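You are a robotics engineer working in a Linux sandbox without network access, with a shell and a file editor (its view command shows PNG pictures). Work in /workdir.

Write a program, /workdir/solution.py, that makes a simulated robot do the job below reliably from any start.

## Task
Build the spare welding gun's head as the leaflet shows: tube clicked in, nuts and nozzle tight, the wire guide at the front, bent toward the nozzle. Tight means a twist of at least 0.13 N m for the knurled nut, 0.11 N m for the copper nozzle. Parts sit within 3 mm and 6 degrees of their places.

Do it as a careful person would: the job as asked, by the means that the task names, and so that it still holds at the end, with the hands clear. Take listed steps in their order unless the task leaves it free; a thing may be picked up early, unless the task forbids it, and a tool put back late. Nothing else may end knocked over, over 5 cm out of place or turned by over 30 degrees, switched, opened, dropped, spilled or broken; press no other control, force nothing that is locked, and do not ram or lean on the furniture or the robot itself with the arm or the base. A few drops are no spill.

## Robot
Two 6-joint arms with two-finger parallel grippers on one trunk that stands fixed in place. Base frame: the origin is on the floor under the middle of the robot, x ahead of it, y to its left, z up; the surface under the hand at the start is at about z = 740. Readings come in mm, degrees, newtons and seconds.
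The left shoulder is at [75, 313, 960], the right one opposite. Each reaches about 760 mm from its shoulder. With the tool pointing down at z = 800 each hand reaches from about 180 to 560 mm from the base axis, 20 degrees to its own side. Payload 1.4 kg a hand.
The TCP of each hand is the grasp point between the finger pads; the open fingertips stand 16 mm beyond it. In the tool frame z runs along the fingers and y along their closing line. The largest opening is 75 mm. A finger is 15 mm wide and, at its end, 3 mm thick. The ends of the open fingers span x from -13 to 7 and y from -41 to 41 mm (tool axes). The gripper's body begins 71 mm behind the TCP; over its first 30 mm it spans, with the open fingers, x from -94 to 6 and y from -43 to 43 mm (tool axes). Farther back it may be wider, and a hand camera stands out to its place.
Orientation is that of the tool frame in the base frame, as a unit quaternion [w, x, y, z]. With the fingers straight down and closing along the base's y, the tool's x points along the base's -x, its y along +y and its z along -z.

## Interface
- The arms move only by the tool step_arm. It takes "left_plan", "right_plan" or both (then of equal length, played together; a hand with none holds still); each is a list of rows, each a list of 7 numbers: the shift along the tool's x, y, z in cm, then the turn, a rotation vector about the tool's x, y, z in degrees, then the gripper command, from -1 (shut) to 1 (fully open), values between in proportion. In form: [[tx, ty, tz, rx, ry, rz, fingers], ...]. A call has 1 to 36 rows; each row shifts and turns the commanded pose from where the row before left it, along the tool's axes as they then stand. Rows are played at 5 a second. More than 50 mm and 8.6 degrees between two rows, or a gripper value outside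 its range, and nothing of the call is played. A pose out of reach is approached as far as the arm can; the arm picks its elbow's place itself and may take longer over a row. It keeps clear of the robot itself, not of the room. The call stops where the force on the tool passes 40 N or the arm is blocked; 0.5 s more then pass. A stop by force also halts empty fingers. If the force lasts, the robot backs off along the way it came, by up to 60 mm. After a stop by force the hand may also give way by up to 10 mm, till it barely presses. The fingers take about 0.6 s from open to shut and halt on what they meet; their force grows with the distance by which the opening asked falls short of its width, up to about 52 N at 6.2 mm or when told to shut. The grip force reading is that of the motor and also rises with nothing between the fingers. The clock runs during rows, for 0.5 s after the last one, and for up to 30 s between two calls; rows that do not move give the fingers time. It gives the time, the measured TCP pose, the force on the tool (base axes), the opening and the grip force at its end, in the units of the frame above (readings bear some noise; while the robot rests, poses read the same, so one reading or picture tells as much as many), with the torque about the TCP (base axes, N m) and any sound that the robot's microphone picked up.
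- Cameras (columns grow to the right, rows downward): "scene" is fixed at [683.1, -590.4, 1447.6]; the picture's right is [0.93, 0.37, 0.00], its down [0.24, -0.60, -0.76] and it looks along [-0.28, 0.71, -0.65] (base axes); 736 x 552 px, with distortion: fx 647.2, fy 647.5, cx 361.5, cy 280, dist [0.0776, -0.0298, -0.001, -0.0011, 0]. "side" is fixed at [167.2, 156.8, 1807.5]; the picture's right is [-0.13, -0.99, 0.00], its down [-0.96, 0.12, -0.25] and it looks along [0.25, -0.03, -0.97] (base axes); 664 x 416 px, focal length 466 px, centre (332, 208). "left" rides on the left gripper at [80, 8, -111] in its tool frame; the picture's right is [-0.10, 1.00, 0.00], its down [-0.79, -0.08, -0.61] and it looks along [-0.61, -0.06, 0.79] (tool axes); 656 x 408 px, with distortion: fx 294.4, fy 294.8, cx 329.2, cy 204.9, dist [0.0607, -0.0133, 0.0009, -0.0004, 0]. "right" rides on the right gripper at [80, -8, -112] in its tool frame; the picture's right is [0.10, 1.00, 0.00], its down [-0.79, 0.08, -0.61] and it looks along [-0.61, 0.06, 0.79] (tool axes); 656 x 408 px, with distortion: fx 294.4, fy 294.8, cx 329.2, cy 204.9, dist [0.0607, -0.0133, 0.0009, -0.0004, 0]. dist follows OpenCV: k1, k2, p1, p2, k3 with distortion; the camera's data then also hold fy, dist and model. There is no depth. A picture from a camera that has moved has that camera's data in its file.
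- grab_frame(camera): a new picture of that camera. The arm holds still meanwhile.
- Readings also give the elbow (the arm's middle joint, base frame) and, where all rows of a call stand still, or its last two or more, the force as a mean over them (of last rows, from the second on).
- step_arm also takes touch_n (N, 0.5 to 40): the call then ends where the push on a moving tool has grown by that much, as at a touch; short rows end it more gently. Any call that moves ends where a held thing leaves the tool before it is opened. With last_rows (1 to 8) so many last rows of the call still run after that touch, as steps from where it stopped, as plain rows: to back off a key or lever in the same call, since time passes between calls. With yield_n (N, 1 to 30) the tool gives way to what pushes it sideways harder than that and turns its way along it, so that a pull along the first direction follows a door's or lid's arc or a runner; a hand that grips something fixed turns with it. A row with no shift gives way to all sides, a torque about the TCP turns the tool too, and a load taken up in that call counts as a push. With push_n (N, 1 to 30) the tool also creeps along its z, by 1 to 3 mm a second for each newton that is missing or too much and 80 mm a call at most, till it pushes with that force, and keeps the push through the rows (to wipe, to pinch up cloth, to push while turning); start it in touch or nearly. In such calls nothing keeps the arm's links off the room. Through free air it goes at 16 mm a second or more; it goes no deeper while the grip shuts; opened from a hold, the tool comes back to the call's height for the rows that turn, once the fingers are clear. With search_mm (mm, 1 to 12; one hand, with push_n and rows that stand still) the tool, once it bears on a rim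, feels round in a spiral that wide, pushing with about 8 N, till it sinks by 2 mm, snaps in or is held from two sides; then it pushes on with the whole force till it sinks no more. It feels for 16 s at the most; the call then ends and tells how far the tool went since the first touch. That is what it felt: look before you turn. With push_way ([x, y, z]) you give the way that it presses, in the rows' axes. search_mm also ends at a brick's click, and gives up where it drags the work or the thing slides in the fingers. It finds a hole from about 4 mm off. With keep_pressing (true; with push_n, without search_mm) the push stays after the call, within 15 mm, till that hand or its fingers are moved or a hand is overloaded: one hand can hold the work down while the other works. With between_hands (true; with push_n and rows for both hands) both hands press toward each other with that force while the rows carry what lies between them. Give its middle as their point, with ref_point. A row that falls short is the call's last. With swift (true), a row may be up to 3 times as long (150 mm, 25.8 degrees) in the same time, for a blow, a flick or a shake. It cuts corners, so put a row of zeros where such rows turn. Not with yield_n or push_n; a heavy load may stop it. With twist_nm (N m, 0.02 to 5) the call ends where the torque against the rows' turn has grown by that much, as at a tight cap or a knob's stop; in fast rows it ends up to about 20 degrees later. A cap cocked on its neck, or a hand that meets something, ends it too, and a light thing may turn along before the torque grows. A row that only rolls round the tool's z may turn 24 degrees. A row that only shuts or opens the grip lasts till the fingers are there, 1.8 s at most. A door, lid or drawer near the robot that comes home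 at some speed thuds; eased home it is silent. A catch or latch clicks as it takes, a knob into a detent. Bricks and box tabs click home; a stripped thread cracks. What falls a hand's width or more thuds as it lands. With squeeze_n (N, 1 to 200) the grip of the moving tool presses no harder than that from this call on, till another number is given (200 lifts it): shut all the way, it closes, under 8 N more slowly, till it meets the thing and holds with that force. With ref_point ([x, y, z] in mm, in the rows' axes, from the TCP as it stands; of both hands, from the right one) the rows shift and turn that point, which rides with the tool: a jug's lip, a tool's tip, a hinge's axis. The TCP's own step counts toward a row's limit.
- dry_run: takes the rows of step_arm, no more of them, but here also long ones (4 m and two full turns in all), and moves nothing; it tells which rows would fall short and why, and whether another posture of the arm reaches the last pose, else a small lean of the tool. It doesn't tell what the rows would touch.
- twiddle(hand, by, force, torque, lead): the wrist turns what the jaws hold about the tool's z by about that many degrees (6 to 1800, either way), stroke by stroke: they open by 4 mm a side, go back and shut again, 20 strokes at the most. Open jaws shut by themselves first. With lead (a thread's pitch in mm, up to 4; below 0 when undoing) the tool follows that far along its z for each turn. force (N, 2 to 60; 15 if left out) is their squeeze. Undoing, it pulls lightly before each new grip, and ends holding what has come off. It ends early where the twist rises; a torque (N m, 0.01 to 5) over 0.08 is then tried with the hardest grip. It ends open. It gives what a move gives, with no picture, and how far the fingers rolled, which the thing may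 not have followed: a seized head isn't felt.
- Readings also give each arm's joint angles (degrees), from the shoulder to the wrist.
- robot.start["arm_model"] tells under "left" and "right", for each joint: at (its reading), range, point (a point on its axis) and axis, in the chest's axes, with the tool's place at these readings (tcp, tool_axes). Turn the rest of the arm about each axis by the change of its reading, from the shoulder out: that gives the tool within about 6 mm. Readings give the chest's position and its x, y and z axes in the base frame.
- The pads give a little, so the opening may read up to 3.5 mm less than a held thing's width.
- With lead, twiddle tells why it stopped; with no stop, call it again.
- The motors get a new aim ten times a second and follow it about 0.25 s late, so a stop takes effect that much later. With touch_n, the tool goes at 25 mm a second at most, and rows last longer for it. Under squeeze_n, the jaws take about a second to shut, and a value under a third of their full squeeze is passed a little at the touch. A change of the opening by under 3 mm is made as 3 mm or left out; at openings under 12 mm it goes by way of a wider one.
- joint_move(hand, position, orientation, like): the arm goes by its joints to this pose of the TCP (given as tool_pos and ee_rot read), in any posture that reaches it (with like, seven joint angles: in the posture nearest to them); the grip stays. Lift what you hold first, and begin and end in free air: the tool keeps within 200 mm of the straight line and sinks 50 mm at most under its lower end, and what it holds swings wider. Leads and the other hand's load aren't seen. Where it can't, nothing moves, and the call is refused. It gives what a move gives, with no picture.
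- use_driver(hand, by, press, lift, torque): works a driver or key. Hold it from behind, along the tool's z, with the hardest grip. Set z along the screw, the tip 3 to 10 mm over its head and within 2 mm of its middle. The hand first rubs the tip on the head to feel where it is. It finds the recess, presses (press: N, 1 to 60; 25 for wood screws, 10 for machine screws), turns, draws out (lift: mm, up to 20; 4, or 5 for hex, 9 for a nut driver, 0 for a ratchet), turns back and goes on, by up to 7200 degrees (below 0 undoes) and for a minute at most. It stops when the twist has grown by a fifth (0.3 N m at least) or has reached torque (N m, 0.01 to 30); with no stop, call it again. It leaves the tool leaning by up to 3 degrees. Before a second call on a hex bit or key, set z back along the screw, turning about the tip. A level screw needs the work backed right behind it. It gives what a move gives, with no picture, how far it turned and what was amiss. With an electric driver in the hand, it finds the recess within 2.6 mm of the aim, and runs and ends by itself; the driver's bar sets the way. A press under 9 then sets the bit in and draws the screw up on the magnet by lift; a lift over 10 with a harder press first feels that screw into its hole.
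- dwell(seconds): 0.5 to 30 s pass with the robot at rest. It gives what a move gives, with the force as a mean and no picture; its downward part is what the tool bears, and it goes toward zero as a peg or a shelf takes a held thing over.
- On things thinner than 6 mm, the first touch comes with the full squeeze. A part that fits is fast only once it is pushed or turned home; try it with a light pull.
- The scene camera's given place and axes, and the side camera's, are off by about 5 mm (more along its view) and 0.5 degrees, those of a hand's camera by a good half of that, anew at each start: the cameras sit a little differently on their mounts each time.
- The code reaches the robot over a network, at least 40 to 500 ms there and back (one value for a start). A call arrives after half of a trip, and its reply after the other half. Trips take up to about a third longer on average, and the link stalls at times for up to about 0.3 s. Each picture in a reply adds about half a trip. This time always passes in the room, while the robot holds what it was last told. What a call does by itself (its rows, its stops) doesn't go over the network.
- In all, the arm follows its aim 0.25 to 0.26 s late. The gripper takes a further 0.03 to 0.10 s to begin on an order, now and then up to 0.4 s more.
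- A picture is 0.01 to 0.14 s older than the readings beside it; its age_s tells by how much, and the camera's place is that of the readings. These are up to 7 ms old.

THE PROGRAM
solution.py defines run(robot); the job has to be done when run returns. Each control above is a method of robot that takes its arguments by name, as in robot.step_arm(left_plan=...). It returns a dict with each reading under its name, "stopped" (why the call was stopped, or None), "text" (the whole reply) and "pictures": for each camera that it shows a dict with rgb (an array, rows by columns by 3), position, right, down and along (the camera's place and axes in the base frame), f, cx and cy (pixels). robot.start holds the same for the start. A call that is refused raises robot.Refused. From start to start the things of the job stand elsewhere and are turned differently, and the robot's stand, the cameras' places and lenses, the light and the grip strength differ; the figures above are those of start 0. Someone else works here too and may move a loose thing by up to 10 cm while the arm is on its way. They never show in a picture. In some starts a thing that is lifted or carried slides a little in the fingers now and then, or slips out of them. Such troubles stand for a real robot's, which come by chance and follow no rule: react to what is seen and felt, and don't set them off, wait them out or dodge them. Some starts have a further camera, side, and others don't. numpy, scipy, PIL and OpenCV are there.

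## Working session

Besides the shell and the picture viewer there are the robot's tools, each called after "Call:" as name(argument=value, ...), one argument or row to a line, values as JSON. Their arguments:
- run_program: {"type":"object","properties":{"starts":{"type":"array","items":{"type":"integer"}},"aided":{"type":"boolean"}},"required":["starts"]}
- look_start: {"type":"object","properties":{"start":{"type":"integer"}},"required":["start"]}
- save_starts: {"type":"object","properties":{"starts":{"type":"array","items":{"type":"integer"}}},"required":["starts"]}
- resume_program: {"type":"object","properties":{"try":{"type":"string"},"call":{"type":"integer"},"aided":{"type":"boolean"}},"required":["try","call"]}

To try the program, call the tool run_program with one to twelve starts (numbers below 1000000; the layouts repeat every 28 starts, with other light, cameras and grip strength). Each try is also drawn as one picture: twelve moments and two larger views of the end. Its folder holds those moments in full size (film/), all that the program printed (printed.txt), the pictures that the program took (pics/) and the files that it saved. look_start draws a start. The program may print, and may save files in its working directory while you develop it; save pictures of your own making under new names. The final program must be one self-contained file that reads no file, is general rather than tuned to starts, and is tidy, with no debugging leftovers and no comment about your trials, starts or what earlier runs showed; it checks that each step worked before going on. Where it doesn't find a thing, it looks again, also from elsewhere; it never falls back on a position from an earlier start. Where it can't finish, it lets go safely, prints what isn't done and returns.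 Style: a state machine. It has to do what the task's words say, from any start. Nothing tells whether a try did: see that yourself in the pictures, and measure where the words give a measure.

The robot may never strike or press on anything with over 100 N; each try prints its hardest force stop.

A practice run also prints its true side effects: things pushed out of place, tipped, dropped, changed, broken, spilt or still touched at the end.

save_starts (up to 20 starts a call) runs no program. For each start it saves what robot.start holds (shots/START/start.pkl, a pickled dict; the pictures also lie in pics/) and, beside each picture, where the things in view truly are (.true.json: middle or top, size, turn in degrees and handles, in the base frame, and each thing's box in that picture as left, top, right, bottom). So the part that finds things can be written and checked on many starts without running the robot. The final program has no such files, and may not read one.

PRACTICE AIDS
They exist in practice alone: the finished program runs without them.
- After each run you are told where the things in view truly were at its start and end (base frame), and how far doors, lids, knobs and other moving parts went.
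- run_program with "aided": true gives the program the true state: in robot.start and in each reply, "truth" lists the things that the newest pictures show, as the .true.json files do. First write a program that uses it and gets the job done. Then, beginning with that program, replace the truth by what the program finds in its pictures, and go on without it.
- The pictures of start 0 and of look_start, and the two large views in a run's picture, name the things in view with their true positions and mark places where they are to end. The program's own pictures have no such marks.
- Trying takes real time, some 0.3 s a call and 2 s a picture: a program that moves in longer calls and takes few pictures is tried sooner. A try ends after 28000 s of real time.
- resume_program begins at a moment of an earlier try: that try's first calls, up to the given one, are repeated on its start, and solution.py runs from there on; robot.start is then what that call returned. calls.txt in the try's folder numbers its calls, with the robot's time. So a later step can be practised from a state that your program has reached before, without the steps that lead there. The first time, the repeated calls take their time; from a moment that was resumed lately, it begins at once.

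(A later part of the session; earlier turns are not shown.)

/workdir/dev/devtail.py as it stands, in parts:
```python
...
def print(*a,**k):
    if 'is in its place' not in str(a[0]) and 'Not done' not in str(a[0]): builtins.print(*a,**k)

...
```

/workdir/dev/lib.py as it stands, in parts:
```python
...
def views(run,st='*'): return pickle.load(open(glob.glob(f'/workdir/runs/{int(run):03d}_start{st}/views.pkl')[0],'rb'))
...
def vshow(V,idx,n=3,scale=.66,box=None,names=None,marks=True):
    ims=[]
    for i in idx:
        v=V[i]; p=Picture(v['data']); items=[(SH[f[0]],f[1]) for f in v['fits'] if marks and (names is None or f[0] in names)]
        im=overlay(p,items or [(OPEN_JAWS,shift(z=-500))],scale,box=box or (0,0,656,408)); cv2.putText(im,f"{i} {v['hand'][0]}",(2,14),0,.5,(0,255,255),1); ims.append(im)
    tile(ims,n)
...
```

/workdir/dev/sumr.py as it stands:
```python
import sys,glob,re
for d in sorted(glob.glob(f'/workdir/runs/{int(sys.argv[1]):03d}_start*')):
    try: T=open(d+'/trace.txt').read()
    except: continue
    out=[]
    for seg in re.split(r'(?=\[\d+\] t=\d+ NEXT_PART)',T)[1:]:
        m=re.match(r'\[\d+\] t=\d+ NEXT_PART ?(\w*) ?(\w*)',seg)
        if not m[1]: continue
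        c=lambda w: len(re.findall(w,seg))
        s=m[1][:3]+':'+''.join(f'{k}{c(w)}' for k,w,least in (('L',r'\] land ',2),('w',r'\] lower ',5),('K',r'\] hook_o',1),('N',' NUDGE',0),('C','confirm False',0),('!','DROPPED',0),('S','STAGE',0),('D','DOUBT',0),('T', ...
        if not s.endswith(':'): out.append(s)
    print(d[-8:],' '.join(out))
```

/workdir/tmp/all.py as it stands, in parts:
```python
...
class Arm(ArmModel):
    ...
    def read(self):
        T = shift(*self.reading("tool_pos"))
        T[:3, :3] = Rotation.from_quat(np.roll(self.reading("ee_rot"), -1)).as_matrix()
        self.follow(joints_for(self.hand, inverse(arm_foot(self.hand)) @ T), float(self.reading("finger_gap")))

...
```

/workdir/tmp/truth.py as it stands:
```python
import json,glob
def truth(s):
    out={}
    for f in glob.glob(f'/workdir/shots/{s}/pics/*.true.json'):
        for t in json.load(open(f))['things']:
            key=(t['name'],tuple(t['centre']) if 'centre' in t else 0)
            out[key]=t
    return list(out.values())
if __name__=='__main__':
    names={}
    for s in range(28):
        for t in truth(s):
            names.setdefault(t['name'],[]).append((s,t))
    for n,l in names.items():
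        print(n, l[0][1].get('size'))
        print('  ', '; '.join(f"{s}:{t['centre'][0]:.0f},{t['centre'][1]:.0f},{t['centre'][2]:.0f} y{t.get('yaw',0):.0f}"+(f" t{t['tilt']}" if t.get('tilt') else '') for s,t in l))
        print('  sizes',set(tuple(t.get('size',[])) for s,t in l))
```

```bash
cd /workdir/dev; python sumr.py 49; echo; grep -n "NEXT_PART scale" -A22 ../runs/049_start60/trace.txt | cut -c1-230; grep -n "front plate" ../runs/049_start60/trace.txt | cut -c1-200; grep -n "unknown" ../runs/049_start60/trace.txt
```

```text
_start51 col:w10 foc:w6!1T1P3 cov:T1P3 knu:!1T1P3 knu:N4T8P4
_start53 col:w7 foc:w6 fro:!1T1P3 knu:L4 knu:L3 sca:L3C1!1T3P6X1 gui:w6K4!1T1P3
_start54 col:w7 foc:w8T1P3X1 knu:!1T1P3 sca:!1S1T1P4 gui:w6!1T1P3 cop:!1T1P3 wir:L3!1S1T1P4
_start56 col:w7 foc:w6 sea:w6 knu:L5 sca:!1T1P3X1 gui:w6S1P2 cop:L3!1T1P3 wir:L3!1S1T1P4
_start57 col:w11S2T2P6X2 foc:L4w6!1S2T2P6X1 sea:w6 cov:T1P3X1 fro:S1P2 sca:C28!1T8P8
_start58 col:w7 foc:L3w6 fro:!1T1P3 sca:L4!1S1T1P4 gui:w6 cop:L4!1T1P3 wir:L8!1S1T1P4
_start59 col:L3w7T1P3 foc:w8 sca:N1!1T2P4X1 gui:w7C1!1S2T2P6 cop:L3!1T2P5X1 wir:N6C2!1D1T8P9
_start60 col:w7 foc:w6 sea:!1T2P3 fro:T2P4 knu:C1!1S1T1P4 sca:C20T8P8
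_start62 col:w8T1P3X1 foc:w7 sea:!1T1P3 knu:C10!1T8P8
_start63 col:w9 foc:w7 sea:!1T1P3 cov:w6 knu:!1T1P3 gui:w6S1T1P3X1 cop:L4 wir:L5N3!1S1T4P7
_start64 col:w8!1T1P3 foc:w8T1P3 cov:T1P3X1 fro:S2T1P5X1 knu:L4 sca:L4!1T1P3X1 gui:w7T1P3X1 cop:L18!1T8P7
_start67 col:w9S1P2 foc:w6 sea:w6 sca:L6N1C4!1T2P4X1 gui:w6!1T1P3 cop:L35T1 wir:N5C1!1T8P8

193:[330] t=574 NEXT_PART scale tube
194-[330] t=574 PLAN scale tube
195-  left width 15 open 33 tilt 20->20 tcp [-4.6 -2.6 58.7] FIT at [119.0 17.8 7.7] lean 0
196-[330] t=574 APPROACH scale tube
197-[332] TROUBLE the scale tube is not where it was v92 knur q0.71 c0.97 n86; fron q0.74 c0.92 n34; scal FAIL q0.30 c0.49 n45; guid q0.87 c0.88 n121; copp q0.86 c0.95 n90; wire FAIL q0.21 c0.00 n105
198-[332] t=587 RECOVER scale tube
199-[335] t=592 PLAN scale tube
200-[335] t=592 FIND scale tube
201-  [358] confirm False v100..103 from [588.6 -68.1 7.5] to [588.6 -68.1 7.5] lean 90  |  |  | 
202-  [393] confirm False v114..117 from [221.0 72.3 7.6] to [221.0 72.3 7.6] lean 90  |  |  | 
203-   [398] !!  as far as the arm can: row 10 (row 10: the arm would meet the robot's body; short by 12.0 mm and 2.0 degrees)
204-[399] TROUBLE the scale tube was not found v120 
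205-[399] t=707 RECOVER scale tube
206-[402] t=711 PLAN scale tube
207-[402] t=711 FIND scale tube
208-  [414] confirm False v122..125 from [468.9 -253.1 7.5] to [200.4 87.3 35.7] lean 0  | q0.65 | q0.29X | 
209-  [428] confirm False v129..132 from [203.3 238.7 7.5] to [203.3 238.7 7.5] lean 90  |  |  | 
210-  [460] confirm False v143..146 from [220.6 73.0 7.6] to [220.6 73.0 7.6] lean 90  |  |  | 
211-   [471] !! d as far as the arm can: row 10 (row 10: the arm would meet the robot's body; short by 9.0 mm and 2.0 degrees)
212-[472] TROUBLE the scale tube was not found v152 
213-[472] t=831 RECOVER scale tube
214-[475] t=835 PLAN scale tube
215-[475] t=835 FIND scale tube
97:[160] t=245 NEXT_PART front plate
98:[160] t=245 PLAN front plate
100:[160] t=245 APPROACH front plate
102:[162] t=251 TAKE front plate
104:[169] TROUBLE the front plate is not between the fingers v46 gun q0.76 c0.66 n85; fron q0.81 c0.67 n169
105:[169] t=260 RECOVER front plate
106:[172] t=264 PLAN front plate
107:[172] t=264 FIND front plate
109:[178] t=275 PLAN front plate
111:[178] t=275 APPROACH front plate
113:[180] t=278 TAKE front plate
116:[191] t=288 FIT front plate
118:[191] t=288 RECOVER front plate
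119:[194] t=294 SET_DOWN front plate
120:[200] t=309 PLAN front plate
122:[200] t=309 APPROACH front plate
124:[202] t=312 TAKE front plate
126:[210] t=319 FIT front plate
132:[223] t=343 CHECK front plate
2:  unknown: []
```

```bash
cd /workdir/dev; sed -n 97,125p ../runs/049_start60/trace.txt | cut -c1-200; cat > a9.py <<'E'
exec(open('/workdir/dev/lib.py').read())
V=views(49,60)
for i,v in enumerate(V[:14]): print(i,[(f[0][:5],f[2],round(f[3],2),round(f[4],2),f[6]) for f in v['fits'] if f[0] in('stand','scale tube','wire guide')])
i0=[i for i,v in enumerate(V) if any(f[0]=='stand' for f in v['fits'])][0]
vshow(V,[i0,92,93,94,95,96,97,98,99],3,.78)
E
python a9.py
```

```text
[160] t=245 NEXT_PART front plate
[160] t=245 PLAN front plate
  left width 40 open 75 tilt 32->32 tcp [-32.2 0.0 19.2] FIT at [107.0 128.1 -0.2] lean 0
[160] t=245 APPROACH front plate
   v45 gun q0.78 c0.69 n98; coll q0.80 c0.99 n25; fron q0.83 c0.69 n182; copp FAIL q0.67 c0.28 n42; wire FAIL q0.29 c0.07 n101
[162] t=251 TAKE front plate
  [165] glance tool-in-goal [2.1 0.3 -20.0 -0.1 0.0 -0.2] goal moved [-0.0 -0.0 0.0] v46 gun q0.76 c0.66 n85; fron q0.81 c0.67 n169
[169] TROUBLE the front plate is not between the fingers v46 gun q0.76 c0.66 n85; fron q0.81 c0.67 n169
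[169] t=260 RECOVER front plate
[172] t=264 PLAN front plate
[172] t=264 FIND front plate
  [178] confirm True v48..49 from [133.2 114.8 8.2] to [133.6 116.0 8.2] lean 0 q0.87 | q0.78
[178] t=275 PLAN front plate
  left width 72 open 75 tilt 44->44 tcp [-0.0 -22.2 18.2] FIT at [133.0 115.7 -0.1] lean 0
[178] t=275 APPROACH front plate
   v50 fron q0.84 c0.96 n95; scal FAIL q0.33 c0.18 n49; wire FAIL q0.42 c0.00 n100
[180] t=278 TAKE front plate
  [183] glance tool-in-goal [-11.3 1.5 -12.8 -0.7 0.0 0.0] goal moved [0.0 0.1 -0.0] v51 fron q0.82 c1.00 n81
  [185] glance tool-in-goal [-12.1 -0.2 -12.1 -0.4 -0.1 0.2] goal moved [0.0 -0.0 -0.0] v52 fron q0.80 c0.97 n88
[191] t=288 FIT front plate
[191] TROUBLE no clear way for the left arm v52 fron q0.80 c0.97 n88
[191] t=288 RECOVER front plate
[194] t=294 SET_DOWN front plate
[200] t=309 PLAN front plate
  left width 72 open 75 tilt 46->44 tcp [-0.0 -22.2 18.2] FIT at [65.0 -105.0 19.9] lean 90
[200] t=309 APPROACH front plate
   v54 gun q0.83 c0.83 n107; fron q0.80 c0.83 n165; knur q0.85 c0.94 n76; knur q0.76 c0.93 n85; guid q0.87 c0.90 n80
[202] t=312 TAKE front plate
  [205] glance tool-in-goal [-3.1 -0.0 -21.1 -0.1 -0.5 -0.3] goal moved [-0.0 0.2 -0.0] v55 gun q0.82 c0.83 n104; fron q0.76 c0.80 n149
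0 [('stand', np.True_, np.float64(0.66), np.float64(0.86), 40)]
1 [('scale', np.False_, np.float64(0.27), np.float64(0.0), 63), ('wire ', np.False_, np.float64(0.67), np.float64(0.0), 92)]
2 [('scale', np.False_, np.float64(0.34), np.float64(0.89), 59), ('wire ', np.False_, np.float64(0.59), np.float64(0.0), 79)]
3 [('scale', np.False_, np.float64(0.44), np.float64(0.69), 61), ('wire ', np.False_, np.float64(0.51), np.float64(0.08), 94)]
4 []
5 []
6 []
7 [('wire ', np.False_, np.float64(0.32), np.float64(0.0), 109)]
8 [('scale', np.False_, np.float64(0.46), np.float64(0.07), 62), ('wire ', np.False_, np.float64(0.35), np.float64(0.0), 66)]
9 [('scale', np.False_, np.float64(0.19), np.float64(0.05), 59), ('wire ', np.False_, np.float64(0.45), np.float64(0.0), 124)]
10 [('wire ', np.False_, np.float64(0.27), np.float64(0.0), 111)]
11 [('scale', np.False_, np.float64(0.22), np.float64(0.51), 63), ('wire ', np.False_, np.float64(0.47), np.float64(0.0), 132)]
12 []
13 []
```

View /workdir/tmp/a.png

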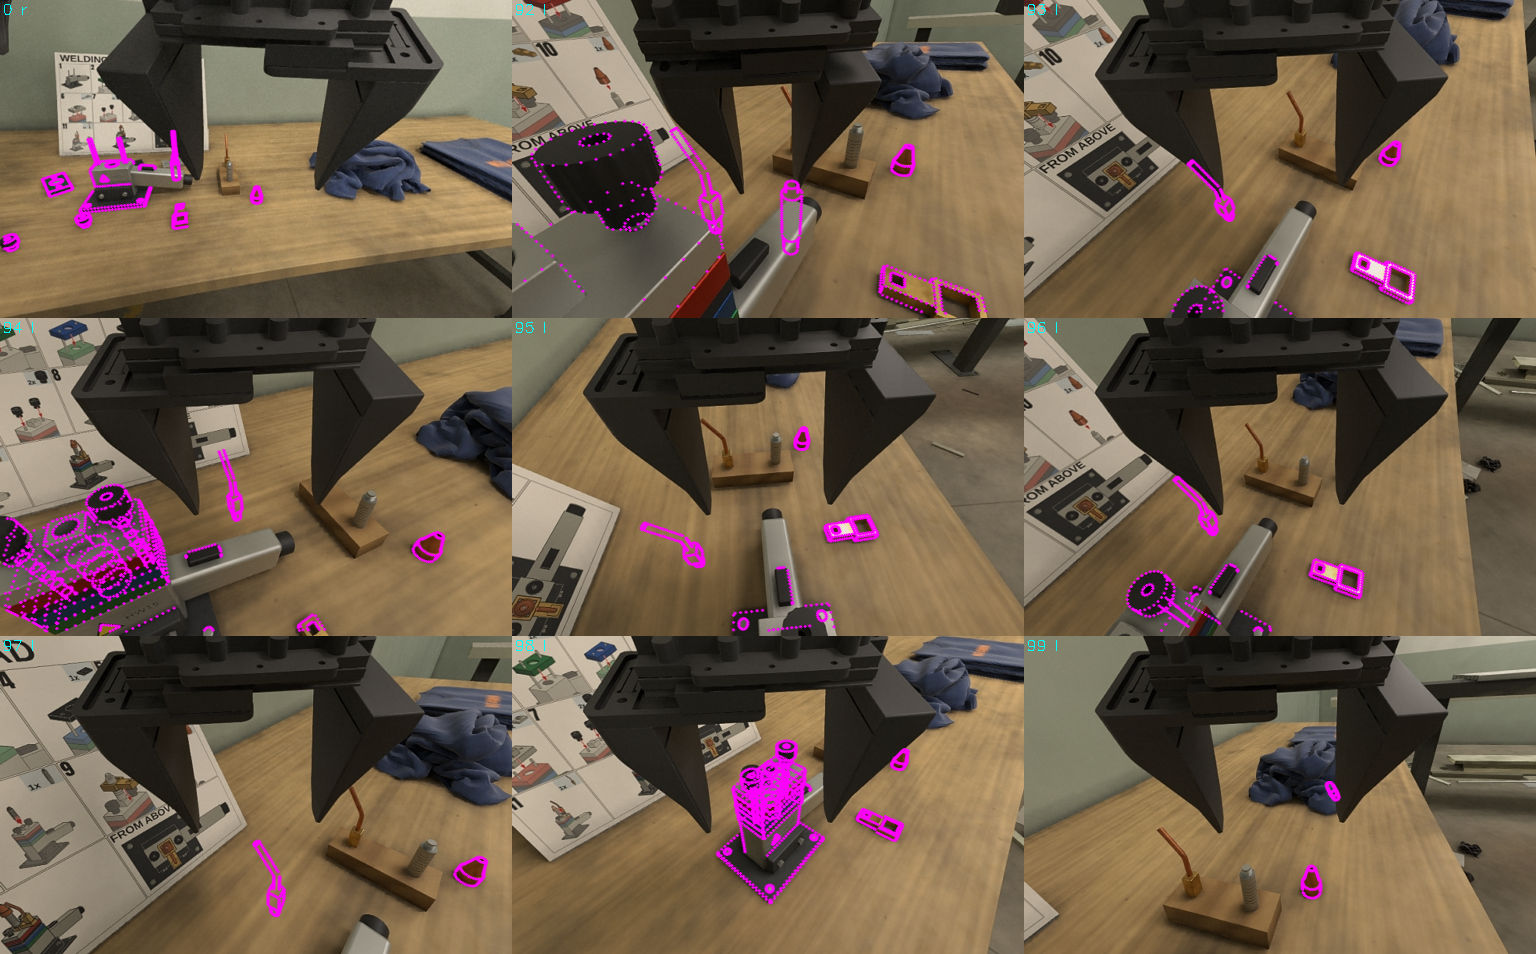

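```bash
cd /workdir; wc -l src/*.py; cat src/g_looking.py
```

```text
   162 src/a_geometry.py
   334 src/b_shapes.py
   165 src/c_vision.py
   314 src/d_world.py
   272 src/e_motion.py
   255 src/f_parts.py
   203 src/g_looking.py
   253 src/h_hands.py
   217 src/i_job.py
  2175 total


# ---------------------------------------------------------------------------------------------
# Looking for things
# ---------------------------------------------------------------------------------------------

SURVEY_SPOTS = ((470, 60), (420, 350), (640, 230), (330, 80))
SEARCH_SPOTS = [np.array([x, y, 0.0]) for x in (-400, -220, -40, 140, 320, 470) for y in (-190, -20, 150)]
WALL_SIDE = -470.0
SLOTS = {"tube": TUBE_IN_BLOCK, "wire": WIRE_IN_BLOCK}


def viewpoint(room, arm, target, distance, slant, swing=0.0):
    """Joint angles from which the camera sees a point ahead of the fingers, about as far and as slanted as asked."""
    far, tilt, aside = (a.ravel() for a in np.meshgrid(distance * np.array([0.85, 1, 1.15, 1.35, 1.6, 2]),
                                                       slant + np.arange(-20, 41, 10), swing + np.arange(-30, 31, 15)))
    axes = tool_axes(azimuth_of(target - arm.home) + aside, tilt - 19)
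    tools = shift(*target) @ axes @ turn(1, -19) @ shift(z=-far) @ turn(1, 19) @ shift(*-arm.mount.pose[:3, 3])
    q = arm.joints(tools, 1)
    costs = np.abs(np.log(far / distance)) / 0.15 + np.abs(tilt - slant) / 10 + np.abs(aside - swing) / 15
    costs += 100 * (joint_room(q) < 4) + 100 * (tools[:, 2, 3] < 60) + 100 * (tools[:, 0, 3] < WALL_SIDE)
    costs += 100 * (arm.clearance(q, FULL_GAP, room.obstacles(), 40) < 30)
    costs += 10 * room.hidden(np.array(target), apply(tools, arm.mount.pose[:3, 3]))
    if costs.min() >= 100:
        raise Trouble("no such viewpoint is in reach")
    return q[costs.argmin()]


class Lookout:
    """Finds the things and keeps their estimates fresh. Ground holds points known to be table."""

    def __init__(self, room):
        self.room = room
        self.gun = room.add(Thing("gun", gun_shape(), [(UPRIGHT, 360)]))
        self.leaflet = room.add(Thing("leaflet", leaflet_shape(), [(UPRIGHT, 360)]))
        self.block = room.add(Thing("block", block_shape(), [(UPRIGHT, 180)]))
        self.stand = room.add(Thing("stand", stand_shape(), [(UPRIGHT, 360)]))
        self.parts = [room.add(part) for part in parts_in_order()]
        self.gun.fitted = True
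        self.ground = [(-60, -50), (-60, 50), (200, -50), (200, 50)]

    def look_from(self, arm, *aim):
        """A picture from a viewpoint, or None if the arm can't get there."""
        arm.opening = FULL_GAP
        try:
            arm.travel(viewpoint(self.room, arm, *aim))
        except Trouble:
            return None
        view = self.room.view(arm)
        view.measure_jaws()
        return view

    def table_spot(self, arm, x, y):
        return apply(self.room.base.pose, (x, SIDE[arm.hand] * y, TABLE_HEIGHT))

    def nearest_arm(self, point):
        return min(self.room.arms, key=lambda arm: norm(arm.home - point))

    def find_gun(self, arm):
        room = self.room
        for k, spot in enumerate(SURVEY_SPOTS * 2):
            target = (0, 0, 40) if self.gun.known else self.table_spot(arm, *spot)
            view = self.look_from(arm, target, 450, 40, (0, 15, -15)[k % 3])
            found = view and view.find(self.gun, self.gun.rests, 0.35)
            if not found:
                continue
            if not self.gun.known:
                base = inverse(found[0]) @ room.base.pose
                about_gun = adjoint(inverse(base))
                room.belief.reset(room.base, base, about_gun @ variances(50, 50, 3, 0.1, 0.1, 12) @ about_gun.T)
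            if view.measure(self.gun, found[1]):
                self.gun.known = True
                return view
        raise Trouble("the gun was not found")

    def put(self, thing, pose, slide, spin):
        self.room.belief.reset(thing.node, pose, on_table(pose, slide, spin))
        thing.known = True

    def locate(self, view, thing, rests):
        """Searches a picture for a thing on the table, and moves its estimate there."""
        found = view.find(thing, rests)
        if found:
            self.put(thing, found[0], 30, 12)
            thing.known = view.measure(thing, found[1])
            self.ground.append(thing.pose[:2, 3].copy())
        return bool(found) and thing.known

    def measure_head(self, view):
        """Measures the gun and the parts on it; if few of them are where they should be, the arm is doubted."""
        showing = {thing: view.showing(thing) for thing in [self.gun] + self.parts if thing.fitted and thing.known}
        head = [thing for thing in sorted(showing, key=showing.get, reverse=True) if showing[thing] >= 25]
        missed = [thing for thing in head if not view.measure(thing)]
        if sum(map(showing.get, missed)) > 40 + 0.4 * sum(map(showing.get, head)):
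            view.arm.doubt()
            for thing in missed:
                view.measure(thing, least=0.68)

    def refresh(self, view):
        """Measures all that a picture should show, and finds again what has been moved; gives the parts seen."""
        self.measure_head(view)
        seen = []
        for part in self.parts:
            showing = view.showing(part) if part.known and not part.holder and not part.fitted else 0
            if showing >= 25 and view.measure(part, jolt=on_table(part.pose, 4, 6)):
                seen.append(part)
            elif showing > 40 and part.shape.height(part.pose) < 4:
                self.locate(view, part, part.likely_rests)
        return seen

    def search(self, view):
        """Looks in a picture for what is not known yet, lying as it would at first."""
        if not self.leaflet.known:
            pose = view.find_sheet(self.leaflet, LEAFLET_WIDTH)
            if pose is not None:
                self.put(self.leaflet, pose, 0, 0)
        if not self.block.known and self.locate(view, self.stand, self.stand.rests):
            self.stand.known = False
            self.put(self.block, self.stand.pose, 0, 0)
            for part in self.parts:
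                if part.kind in SLOTS:
                    self.put(part, self.stand.pose @ shift(*SLOTS[part.kind]), 4, 5)
        for part in self.parts:
            if not part.known and part.kind not in SLOTS:
                self.locate(view, part, part.likely_rests)

    def survey(self, arm):
        """Sees the gun from several sides, which calibrates the arm, and the table on the arm's side."""
        self.search(self.find_gun(arm))
        aims = [((0, 0, 60), *aim) for aim in ((300, 55, -35), (260, 75, 0), (300, 55, 35))]
        for aim in aims + [(self.table_spot(arm, *spot), 400, 30) for spot in SURVEY_SPOTS[1:3]]:
            view = self.look_from(arm, *aim)
            if view:
                self.refresh(view)
                self.search(view)

    def seek(self, part):
        """Looks for a part around the place where it was last, then all over the table."""
        last = part.pose[:3, 3] * [1, 1, 0]
        aims = [(self.nearest_arm(last), last, 300, 30, swing) for swing in (0, 35, -35)]
        aims += [(self.nearest_arm(spot), spot, 330, 25, 0) for spot in sorted(SEARCH_SPOTS, key=lambda s: norm(s - last))]
        rests = part.rests + [(shift(z=TUBE_IN_BLOCK[2]), part.rests[-1][1])] * (part.kind in SLOTS)
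        part.known = False
        for aim in aims:
            view = self.look_from(*aim)
            if view:
                self.refresh(view)
                self.search(view)
                if (part.known or self.locate(view, part, rests)) and self.confirm(part, rests):
                    return
        raise Trouble(f"the {part.name} was not found")

    def confirm(self, part, rests):
        """Finds a part anew from close by, until a look from another side agrees; it may lie on top of something."""
        for k, swing in enumerate((-25, 25, 0, -40)):
            view = self.look_from(self.nearest_arm(part.middle), part.middle, 200, 45, swing)
            if view:
                self.measure_head(view)
                if k and part.known and view.measure(part, least=0.68, jolt=on_table(part.pose, 8, 6, 8, 6)):
                    return True
                part.known = self.locate(view, part, rests)
        part.known = False
        return False

    def glance(self, arm, part):
        """Measures a part that lies just ahead of the open fingers; gives its pose."""
        view = self.room.view(arm)
        if arm.opening == FULL_GAP:
            view.measure_jaws()
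        self.measure_head(view)
        view.measure(part, jolt=on_table(part.pose, 2, 3))
        return part.pose

    def sight(self, arm):
        """Measures the head as it is so far, and the part in the hand. All pictures of that part have the same
        errors, so each is weighed on its own against the grip, which is revised only after a slip."""
        view, part, belief = self.room.view(arm), arm.load, self.room.belief
        if part.host:
            belief.loosen(part.host.node, variances(0.2, 0.2, 0, 0, 0, 0.6))
        self.measure_head(view)
        last = part.node.pose
        belief.reset(part.node, arm.grip, in_hand(part, 1.7, 0.8, 0.6, 0.7))
        if not view.measure(part, least=0.48, jolt=in_hand(part, 5, 8)):
            part.node.pose = last
        if norm(untwist(inverse(arm.grip) @ part.node.pose).reshape(2, 3)).max() > 2:
            arm.grip = part.node.pose

    def inspect(self, arm, part):
        """Looks from several sides for a part that was let go over the head; the wire guide's lean shows in profile.
        For each look that shows it, gives how far it is from its goal (mm, degrees)."""
        belief, doubt = self.room.belief, variances(0.8, 0.8, 1.4, 1, 1, 1)
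        sideways = (90 - azimuth_of(part.goal[:3, 3] - arm.home)) % 180 - 90
        askew = (90, 180, 270) if part.kind == "wire" else ()
        for swing in np.array([0.8, 1, 0.6]) * sideways if part.kind == "wire" else (None, 0, 40, -40):
            belief.reset(part.node, part.goal, doubt)
            part.known = True
            view = self.room.view(arm) if swing is None else self.look_from(arm, part.goal[:3, 3], 200, 70, swing)
            if view:
                self.measure_head(view)
                poses = [*shift(z=np.arange(0, part.rise + 1, 4.5)) @ part.goal, *part.goal @ turn(2, askew)]
                belief.reset(part.node, view.likeliest(part, poses), doubt)
                if view.measure(part, least=0.64, jolt=variances(1.5, 1.5, 1, 4, 4, 3)):
                    yield untwist(inverse(part.goal) @ part.pose)
```

```bash
cd /workdir; cat src/i_job.py
```

```text
# ---------------------------------------------------------------------------------------------
# The state machine
# ---------------------------------------------------------------------------------------------

MOST_TROUBLES = 12


class Job:
    """Each state is a method that does one step and gives the next state."""

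    def __init__(self, robot):
        self.room = Room(robot)
        self.lookout = Lookout(self.room)
        self.todo = list(self.lookout.parts)
        self.arm, self.move, self.failed, self.troubles, self.confirmed = None, None, None, 0, False

    @property
    def part(self):
        return self.todo[0]

    def run(self, state):
        while state:
            try:
                state = state()
            except Trouble as trouble:
                print(f"Trouble: {trouble}.")
                self.failed, self.troubles = state, self.troubles + 1
                state = self.recover if self.troubles <= MOST_TROUBLES else self.give_up

    def survey(self):
        for arm in self.room.arms[::-1]:
            self.lookout.survey(arm)
        return self.next_part

    def next_part(self):
        self.troubles = 0
        return self.plan if self.todo else self.finish

    def find(self):
        last = self.part.pose
        self.lookout.seek(self.part)
        self.confirmed = norm((self.part.pose - last)[:3, 3]) < 10
        return self.plan

    def plan(self):
        if not self.part.known:
            return self.find
        stops = table_stops(self.room, self.part, self.lookout.ground, self.part.rests[:3])
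        self.move = next_move(self.room, self.part, stops)
        self.arm = self.move.arm
        return self.approach

    def approach(self):
        """Goes near the part and makes sure that it is still there, unless a second look has just confirmed that."""
        move, arm, part = self.move, self.arm, self.part
        planned, confirmed, self.confirmed = part.pose, self.confirmed, False
        arm.opening = move.opening
        arm.travel(arm.joints(backed_off(planned @ move.approach, move.in_upward)))
        view = self.room.view(arm)
        expected = view.showing(part) >= 25
        if part not in self.lookout.refresh(view) and expected:
            if not confirmed:
                part.known = False
                raise Trouble(f"the {part.name} is not where it was")
            self.lookout.put(part, planned, 2, 3)
        return self.take

    def nudge(self):
        """Shifts a part that neither hand can take where it lies."""
        self.arm, start, end = best_push(self.room, self.part, self.troubles)
        arm = self.arm
        arm.opening = 0.0
        arm.travel(arm.joints(backed_off(start, True)))
        self.lookout.measure_head(self.room.view(arm))
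        arm.glide(backed_off(start, True, 10), pace=8)
        arm.settle(start, 3, 1.5, 3)
        arm.glide(end, pace=5, gain=0)
        arm.glide(backed_off(arm.tool, True), gain=0)
        return self.find

    def take(self):
        move, arm, part = self.move, self.arm, self.part
        arm.advance(part.pose @ move.approach, move.in_upward, np.clip((move.opening - move.width) / 6, 0.6, 2),
                    lambda: self.lookout.glance(arm, part) @ move.approach)
        off = untwist(inverse(part.pose @ move.approach) @ arm.tool) * [1, 0, 1, 0, 1, 0]
        arm.shut(30 if part.kind == "plate" else 200)
        if abs(arm.gap - move.width + 1.5) > 3.5 or arm.gap < 0.5:
            raise Trouble(f"the {part.name} is not between the fingers")
        lift = max(move.lift, part.over_head * (part.goal[2, 3] + part.rise + 5 - part.pose[2, 3])) + 12
        arm.take_on(part, move.grasp @ twist(off))
        lifted = shift(z=lift) @ arm.tool
        arm.glide(lifted)
        arm.settle(lifted, 8, 6, 2)
        return self.fit if move.stop is None else self.set_down

    def let_go(self, opening, upward):
        arm = self.arm
        arm.unload()
        arm.opening = opening
        arm.glide(backed_off(arm.tool, upward))

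    def set_down(self):
        """Leaves the part on the table, to be taken anew."""
        arm, part = self.arm, self.part
        stop = self.move.goal if self.move.stop is not None else resting_place(self.room, arm, self.lookout.ground)

        def at(height):
            return shift(z=height) @ stop @ inverse(part.node.pose)

        arm.travel(arm.joints(at(30)))
        self.lookout.sight(arm)
        for height in (14, 6, -1):
            arm.glide(at(height), pace=5, gain=0.8)
        arm.settle(at(0), 5, 1.5, 1)
        self.let_go(self.move.release, self.move.out_upward or self.move.stop is None)
        self.lookout.put(part, stop, 3, 4)
        return self.plan

    def fit(self):
        fitting = Fitting(self.lookout, self.move)
        self.arm.travel(self.arm.joints(fitting.at(self.part.rise + 20)))
        self.lookout.sight(self.arm)
        if not fitting.feasible():
            return self.set_down
        fitting.run()
        self.part.fast = self.part.kind not in TIGHT
        self.let_go(self.move.release, self.move.out_upward)
        return self.check

    def screw(self):
        screwing = Screwing(self.room, self.part)
        arm = self.arm = screwing.arm
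        arm.opening = screwing.opening
        arm.travel(arm.joints(backed_off(screwing.at(screwing.arc), screwing.upward)))

        def look():
            self.lookout.measure_head(self.room.view(arm))
            return screwing.at(screwing.arc)

        arm.advance(look(), screwing.upward, 2, look)
        screwing.run()
        self.part.fast = True
        arm.opening = screwing.opening
        arm.glide(backed_off(arm.tool, screwing.upward))
        return self.check

    def check(self):
        """Sees whether the part sits in its place, or ready to be screwed down."""
        part, last = self.part, None
        loose_thread = part.kind in TIGHT and not part.fast
        for off in self.lookout.inspect(self.arm, part):
            if norm(off[:2]) < 2.5 and norm(off[3:] * [1, 1, 0.3]) < 4.5 and off[2] < (part.rise if loose_thread else 2.5):
                break
            last = part.pose
        else:
            part.known, part.fast = last is not None, part.loose_fit
            if part.known:
                self.lookout.put(part, last, 1, 2)
            raise Trouble(f"the {part.name} does not sit in its place")
        if loose_thread:
            return self.screw
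        if not part.fast:
            raise Trouble(f"the {part.name} is not fast")
        self.room.belief.reset(part.node, part.goal, variances(0.4, 0.4, 0.3, 0.3, 0.3, 1.0))
        part.fitted = True
        print(f"The {part.name} is in its place.")
        self.todo.pop(0)
        return self.next_part

    def recover(self):
        """Frees the hand and goes on from what is still true."""
        arm = self.arm
        if arm is None:
            return self.survey
        arm.resync()
        arm.still(3)
        if not arm.load and arm.gap > 1.5:
            arm.opening = min(max(arm.gap + 10, arm.opening), FULL_GAP)
        part = self.part
        rise = part.goal[2, 3] + part.rise + 15 - part.pose[2, 3] if arm.load and part.over_head else 30
        arm.glide(shift(z=max(rise, 10)) @ arm.tool, pace=8, gain=0)
        if arm.load and self.failed == self.fit and self.troubles % 2:
            return self.fit
        if self.failed in (self.take, self.fit):
            part.grasps.avoid(self.move.index)
        if arm.load:
            return self.set_down
        if self.failed == self.take:
            part.known &= part.over_head
        if part.over_head:
            return self.plan if self.failed == self.check else self.check
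        return self.nudge if self.failed == self.plan else self.plan

    def give_up(self):
        for part in self.todo:
            print(f"Not done: {part.name}.")
        try:
            if self.arm and self.arm.load:
                self.set_down()
        except Trouble as trouble:
            print(f"Trouble: {trouble}.")
        return self.finish

    def finish(self):
        for arm in self.room.arms:
            try:
                arm.park()
            except Trouble as trouble:
                print(f"Trouble: {trouble}.")
        return None


def run(robot):
    job = Job(robot)
    job.run(job.survey)
```

```bash
cd /workdir; cat src/d_world.py
```

```text
# ---------------------------------------------------------------------------------------------
# The estimate of the room: one Kalman filter over the arms' errors and the things' poses
# ---------------------------------------------------------------------------------------------

TABLE_HEIGHT = 740.0
FINGERS, PALM, OPEN_JAWS = {side: finger_shape(side) for side in (-1, 1)}, palm_shape(), open_jaws_shape()


def variances(*sigmas):
    return np.diag(np.square(np.array(sigmas, float)))


class Node:
    """An uncertain pose; span names its six numbers in the filter."""

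    def __init__(self, pose, span):
        self.pose, self.span = pose, span


class Belief:
    def __init__(self):
        self.cov, self.nodes = np.zeros((0, 0)), []

    def add(self, pose, cov):
        self.cov = np.pad(self.cov, (0, 6))
        self.nodes.append(Node(pose, slice(len(self.cov) - 6, len(self.cov))))
        self.reset(self.nodes[-1], pose, cov)
        return self.nodes[-1]

    def reset(self, node, pose, cov):
        self.fade(node, 0.0, cov)
        node.pose = pose

    def fade(self, node, keep, cov):
        self.cov[node.span] *= keep
        self.cov[:, node.span] *= keep
        self.cov[node.span, node.span] += (1 - keep ** 2) * cov

    def loosen(self, node, cov):
        self.cov[node.span, node.span] += cov

    def rates(self, chain):
        """The twist of a chain's end, in the gun's frame, for each number of the filter."""
        rates = np.zeros((6, len(self.cov)))
        for node, pose in chain:
            rates[:, node.span] = adjoint(pose)
        return rates

    def fuse(self, relation, pose, firmness, pull):
        """Takes in a measured pose; relation() gives its expected value and that value's rates."""
        moved = np.zeros(len(self.cov))
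        for _ in range(3):
            expected, rates = relation()
            gap = untwist(inverse(pose) @ expected) - rates @ moved
            gain = self.cov @ rates.T @ np.linalg.inv(np.eye(6) + firmness @ rates @ self.cov @ rates.T)
            step = gain @ (pull - firmness @ gap) - moved
            for node in self.nodes:
                node.pose = node.pose @ twist(step[node.span])
            moved += step
        self.cov -= gain @ firmness @ rates @ self.cov
        self.cov = (self.cov + self.cov.T) / 2


class ArmModel:
    """Where the tool and its camera truly are for given joint readings."""

    SWAY, PLAY = variances(0.7, 0.9, 0.7, 0.13, 0.13, 0.13), variances(3, 3, 3, 1.2, 1.2, 1.2)

    def __init__(self, hand, belief, base):
        self.hand, self.belief, self.base = hand, belief, base
        self.foot = belief.add(arm_foot(hand), variances(4, 4, 4, 0.6, 0.6, 0.6))
        self.flaws = []
        for axis, sigma in zip((2, 1, 1, 1, 0, 2), (1.2, 1.2, 1.5, 3.0, 1.5, 1.5)):
            self.flaws.append(belief.add(np.eye(4), variances(0.7, 0.4, 1.2, *np.where(np.arange(3) == axis, sigma, 0.15))))
        self.flaws.append(belief.add(np.eye(4), self.SWAY))
        self.mount = belief.add(camera_mount(hand), variances(2.5, 2.5, 4, 0.35, 0.35, 0.35))
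        self.q, self.gap = None, FULL_GAP

    def follow(self, q, gap):
        """The part of the error that the joints don't explain, such as their play, changes as the arm moves."""
        if self.q is not None:
            keep = math.exp(-norm(q - self.q) / 30)
            sway = self.flaws[-1]
            sway.pose = blend(np.eye(4), sway.pose, keep)
            self.belief.fade(sway, min(keep, 0.8) if norm(q - self.q) > 0.3 else keep, self.SWAY)
        self.q, self.gap = q, gap

    def doubt(self):
        """Allows for a joint that has gone through its play."""
        self.belief.loosen(self.flaws[-1], self.PLAY)

    def poses(self, q):
        foot = self.base.pose @ self.foot.pose
        return [foot @ pose for pose in links(self.hand, q, [flaw.pose for flaw in self.flaws])]

    def chain(self):
        return [(self.base, self.base.pose), (self.foot, self.base.pose @ self.foot.pose),
                *zip(self.flaws, self.poses(self.q))]

    def camera_chain(self):
        chain = self.chain()
        return chain + [(self.mount, chain[-1][1] @ self.mount.pose)]

    @property
    def tool(self):
        return self.poses(self.q)[-1]

    @property
    def camera(self):
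        return self.tool @ self.mount.pose

    @property
    def home(self):
        """Where the arm's foot stands."""
        return (self.base.pose @ self.foot.pose)[:3, 3]

    def joints(self, tool, rounds=3):
        aim = inverse(self.base.pose @ self.foot.pose) @ tool
        for _ in range(rounds):
            aim = aim @ inverse(self.poses(joints_for(self.hand, aim))[-1]) @ tool
        return joints_for(self.hand, aim)

    def gripper(self, tool, gap):
        return [(PALM, tool)] + [(FINGERS[side], tool @ shift(y=side * gap / 2)) for side in FINGERS]


class Thing:
    """Rests are the ways it can lie on the table, each with the turn after which it looks the same."""

    def __init__(self, name, shape, rests):
        self.name, self.shape, self.rests = name, shape, rests
        self.vivid = shape.solids[0].colour in ("green", "blue", "red")
        self.shiny = any(solid.colour in ("grey", "brass") for solid in shape.solids)
        self.node = None
        self.known = self.fitted = False
        self.holder = None

    def chain(self):
        if self.holder is None:
            return [(self.node, self.node.pose)]
        chain = self.holder.chain()
        return chain + [(self.node, chain[-1][1] @ self.node.pose)]

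    @property
    def pose(self):
        return self.chain()[-1][1]


def on_table(pose, slide, spin, lift=0.2, tip=0.2):
    """Covariance, in a thing's own frame, of sliding and spinning on a level surface."""
    A = np.kron(np.eye(2), pose[:3, :3].T)
    return A @ variances(slide, slide, lift, tip, tip, spin) @ A.T


def in_hand(part, slide, swing, across=0.0, cant=0.0):
    """Covariance, in a held part's own frame, of sliding and swinging between the pads."""
    A = adjoint(inverse(part.node.pose))
    return A @ variances(slide, across, slide, cant, swing, cant) @ A.T


class View(Picture):
    """A picture of a hand's camera, tied to the estimate of the room."""

    def __init__(self, data, arm, room):
        super().__init__(data)
        self.arm, self.room, self.belief = arm, room, room.belief

    def _screen_for(self, thing):
        bodies = self.room.screens(thing) + [body for arm in self.room.arms for body in arm.gripper(arm.tool, arm.gap)]
        back = inverse(self.arm.camera)
        self.screens = [(shape, back @ pose) for shape, pose in bodies]

    def _relation(self, chain):
        camera = self.arm.camera_chain()
        rates = self.belief.rates(chain) - self.belief.rates(camera)
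        return inverse(camera[-1][1]) @ chain[-1][1], adjoint(inverse(chain[-1][1])) @ rates

    def _fuse(self, chain, match):
        """The edge samples share their errors, so they count for less than their number."""
        eye = inverse(match.pose)[:3, 3]
        floor = variances(0.12, 0.12, 0.12, 0.1, 0.1, 0.1)
        floor[:3, :3] += np.outer(eye, eye) * 0.003 ** 2
        soften = np.linalg.inv((1 + match.samples / 20) * np.eye(6) + match.firmness @ floor)
        self.belief.fuse(lambda: self._relation(chain()), match.pose, soften @ match.firmness, soften @ match.pull)

    def spread(self, chain):
        pose, rates = self._relation(chain)
        return pose, 2.0 * rates @ self.belief.cov @ rates.T + variances(0.3, 0.3, 0.3, 0.2, 0.2, 0.2)

    def measure_jaws(self):
        self.screens = []
        match = Match(self, OPEN_JAWS, *self.spread(self.arm.chain()))
        if match.quality > 0.6:
            self._fuse(self.arm.chain, match)
        return match.quality > 0.6

    def showing(self, thing):
        """How many of the thing's edge samples the picture should show."""
        self._screen_for(thing)
        return len(self.edge_model(thing.shape, inverse(self.arm.camera) @ thing.pose)[0])

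    def measure(self, thing, guess=None, least=0.55, jolt=None):
        """Refines the estimate with the thing's edges; false if it isn't where it is expected.
        Jolt is the covariance of a sudden shift, which is believed only if it fits clearly better."""
        self._screen_for(thing)
        pose, spread = guess or self.spread(thing.chain())
        calm = match = Match(self, thing.shape, pose, spread)
        if jolt is not None:
            jolted = Match(self, thing.shape, pose, spread + jolt)
            match = jolted if jolted.quality > calm.quality + 0.08 else calm
        if not self.accepts(thing, match, least):
            return False
        if match is not calm:
            self.belief.loosen(thing.node, jolt)
        self._fuse(thing.chain, match)
        return True

    def accepts(self, thing, match, least):
        """Clear edges make up for a lack of colour, above all on shiny metal."""
        colour = min(0.45, 2.5 * (0.82 - match.quality)) if thing.shiny else min(0.4, 3 * (0.88 - match.quality))
        return match.samples >= 15 and match.quality >= least and self.colour_share(thing.shape, match.pose) >= colour

    def likeliest(self, thing, poses):
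        """The pose near which the thing fits best; the first one is favoured."""
        self._screen_for(thing)
        back, spread = inverse(self.arm.camera), self.spread(thing.chain())[1]
        matches = [Match(self, thing.shape, back @ pose, spread) for pose in poses]
        merits = [match.quality * self.accepts(thing, match, 0.5) for match in matches]
        return poses[np.argmax(merits + 0.06 * (np.arange(len(poses)) == 0))]

    def on_level(self, pixels, height):
        camera = self.arm.camera
        rays = self.rays(np.atleast_2d(pixels)) @ camera[:3, :3].T
        return camera[:3, 3] + rays * (height - camera[2, 3]) / np.minimum(rays[:, 2:], -1e-3)

    def _free(self):
        """The pixels in which no known thing can hide the one looked for."""
        hidden = np.zeros(self.size[::-1], np.uint8)
        for shape, pose in self.screens:
            hidden |= self.silhouette([s for s in shape.solids if s.colour != "wood"], pose, self.size)
        return 1 - cv2.dilate(hidden, np.ones((5, 5))).astype(np.float32)

    def _candidates(self, shape, rests):
        """Poses on the table whose outline covers a patch of the shape's colours, the best first."""
        free = self._free()
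        maps = (free * np.max([self.colours[solid.colour] for solid in shape.solids], 0), free,
                free * (1 - np.maximum(self.colours["wood"], self.colours["brass"])))
        blobs = np.uint8(free * self.colours[shape.solids[0].colour] > 0.5)
        _, _, stats, centres = cv2.connectedComponentsWithStats(cv2.morphologyEx(blobs, cv2.MORPH_CLOSE, np.ones((3, 3))))
        found = []
        for area, centre in zip(stats[1:, cv2.CC_STAT_AREA], centres[1:]):
            for rest in rests if area > 25 else ():
                covers = sorted(self._covers(shape, *rest, area, centre, maps), key=lambda c: -c[0])
                end_for_end = [c for c in covers[3:] if abs(heading(c[1] @ inverse(covers[0][1]))) > 150]
                found += covers[:3] + end_for_end[:1]
        return sorted((c for c in found if c[0] > 0.35), key=lambda c: -c[0])

    def _covers(self, shape, rest, period, area, centre, maps):
        camera = self.arm.camera
        points, _, colours = shape.skin
        middle = apply(rest, points[colours == shape.solids[0].colour].mean(0))
        spot = self.on_level(centre, middle[2])[0]
        if norm(spot - camera[:3, 3]) > 750:
            return
        for yaw in np.arange(0, period, 12):
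            pose = shift(*spot) @ turn(2, yaw) @ shift(*-middle) @ rest
            corners = self.pixels(apply(inverse(camera) @ pose, shape.corners))
            corner = np.floor(corners.min(0) - 6)
            size = np.ceil(corners.max(0) + 7 - corner).astype(int)
            mask = self.silhouette(shape.solids, inverse(camera) @ pose, size, corner)
            if size.max() > 600 or not 0.12 < area / (mask.sum() + 1) < 2.5:
                continue
            reach = 3 + size.max() // 5
            ring = cv2.dilate(mask, np.ones((11, 11))) - cv2.dilate(mask, np.ones((3, 3)))
            covered, shown, foreign = (
                cv2.matchTemplate(cv2.warpAffine(image, np.c_[np.eye(2), reach - corner], (size + 2 * reach).tolist()),
                                  np.float32(kernel / kernel.sum()), cv2.TM_CCORR)
                for image, kernel in zip(maps, (mask, mask, ring)))
            _, best, _, place = cv2.minMaxLoc(covered / (0.7 * shown + 0.3) * (1 - 0.9 * foreign))
            best *= min(1, 1.5 * mask.sum() / area)
            yield best, shift(*self.on_level(centre + place - reach, middle[2])[0] - spot) @ pose

    def find(self, thing, rests, least=0.3):
        """Searches the table for a thing; gives its pose and the guess from which to measure it."""
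        self._screen_for(thing)
        best, back = (0, None), inverse(self.arm.camera)
        for cover, pose in self._candidates(thing.shape, rests)[:3 + 4 * len(rests)]:
            eye = inverse(back @ pose)[:3, 3]
            spread = on_table(pose, 0.008 * norm(eye), 7, 1.5, 2.5)
            spread[:3, :3] += np.outer(eye, eye) * 0.02 ** 2
            match = Match(self, thing.shape, back @ pose, spread)
            merit = match.quality * cover * self.colour_share(thing.shape, match.pose) * (1 + thing.vivid)
            if match.samples >= 30 and match.quality > 0.62 and merit > least and merit * match.quality > best[0]:
                best = merit * match.quality, (pose, (match.pose, spread / 9))
        return best[1]

    def find_sheet(self, sheet, width):
        """The pose of a sheet that stands on the table, from the line where white meets wood."""
        self._screen_for(sheet)
        rim = (self._free() * self.colours["white"] > 0.5) & (cv2.dilate(self.colours["wood"], np.ones((5, 5))) > 0.8)
        spots = self.on_level(np.argwhere(rim)[:, ::-1], 0)[:, :2]
        spots = spots[norm(spots - self.arm.camera[:2, 3]) < 750]
        best = (60, None)
        for yaw in np.arange(-50, 51.0) if len(spots) else ():
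            along, away = (spots @ turn(2, yaw)[:2, :2]).T
            counts, marks = np.histogram(away, np.arange(-1500, 1500, 3))
            line = marks[np.convolve(counts, np.ones(3), "same").argmax()] + 1.5
            on_line = np.sort(along[np.abs(away - line) < 5])
            if len(on_line) > best[0]:
                ends = on_line[[4, -5]]
                best = len(on_line), turn(2, yaw) @ shift(ends.mean(), line) if abs(np.ptp(ends) - width) < 35 else None
        return best[1]
```

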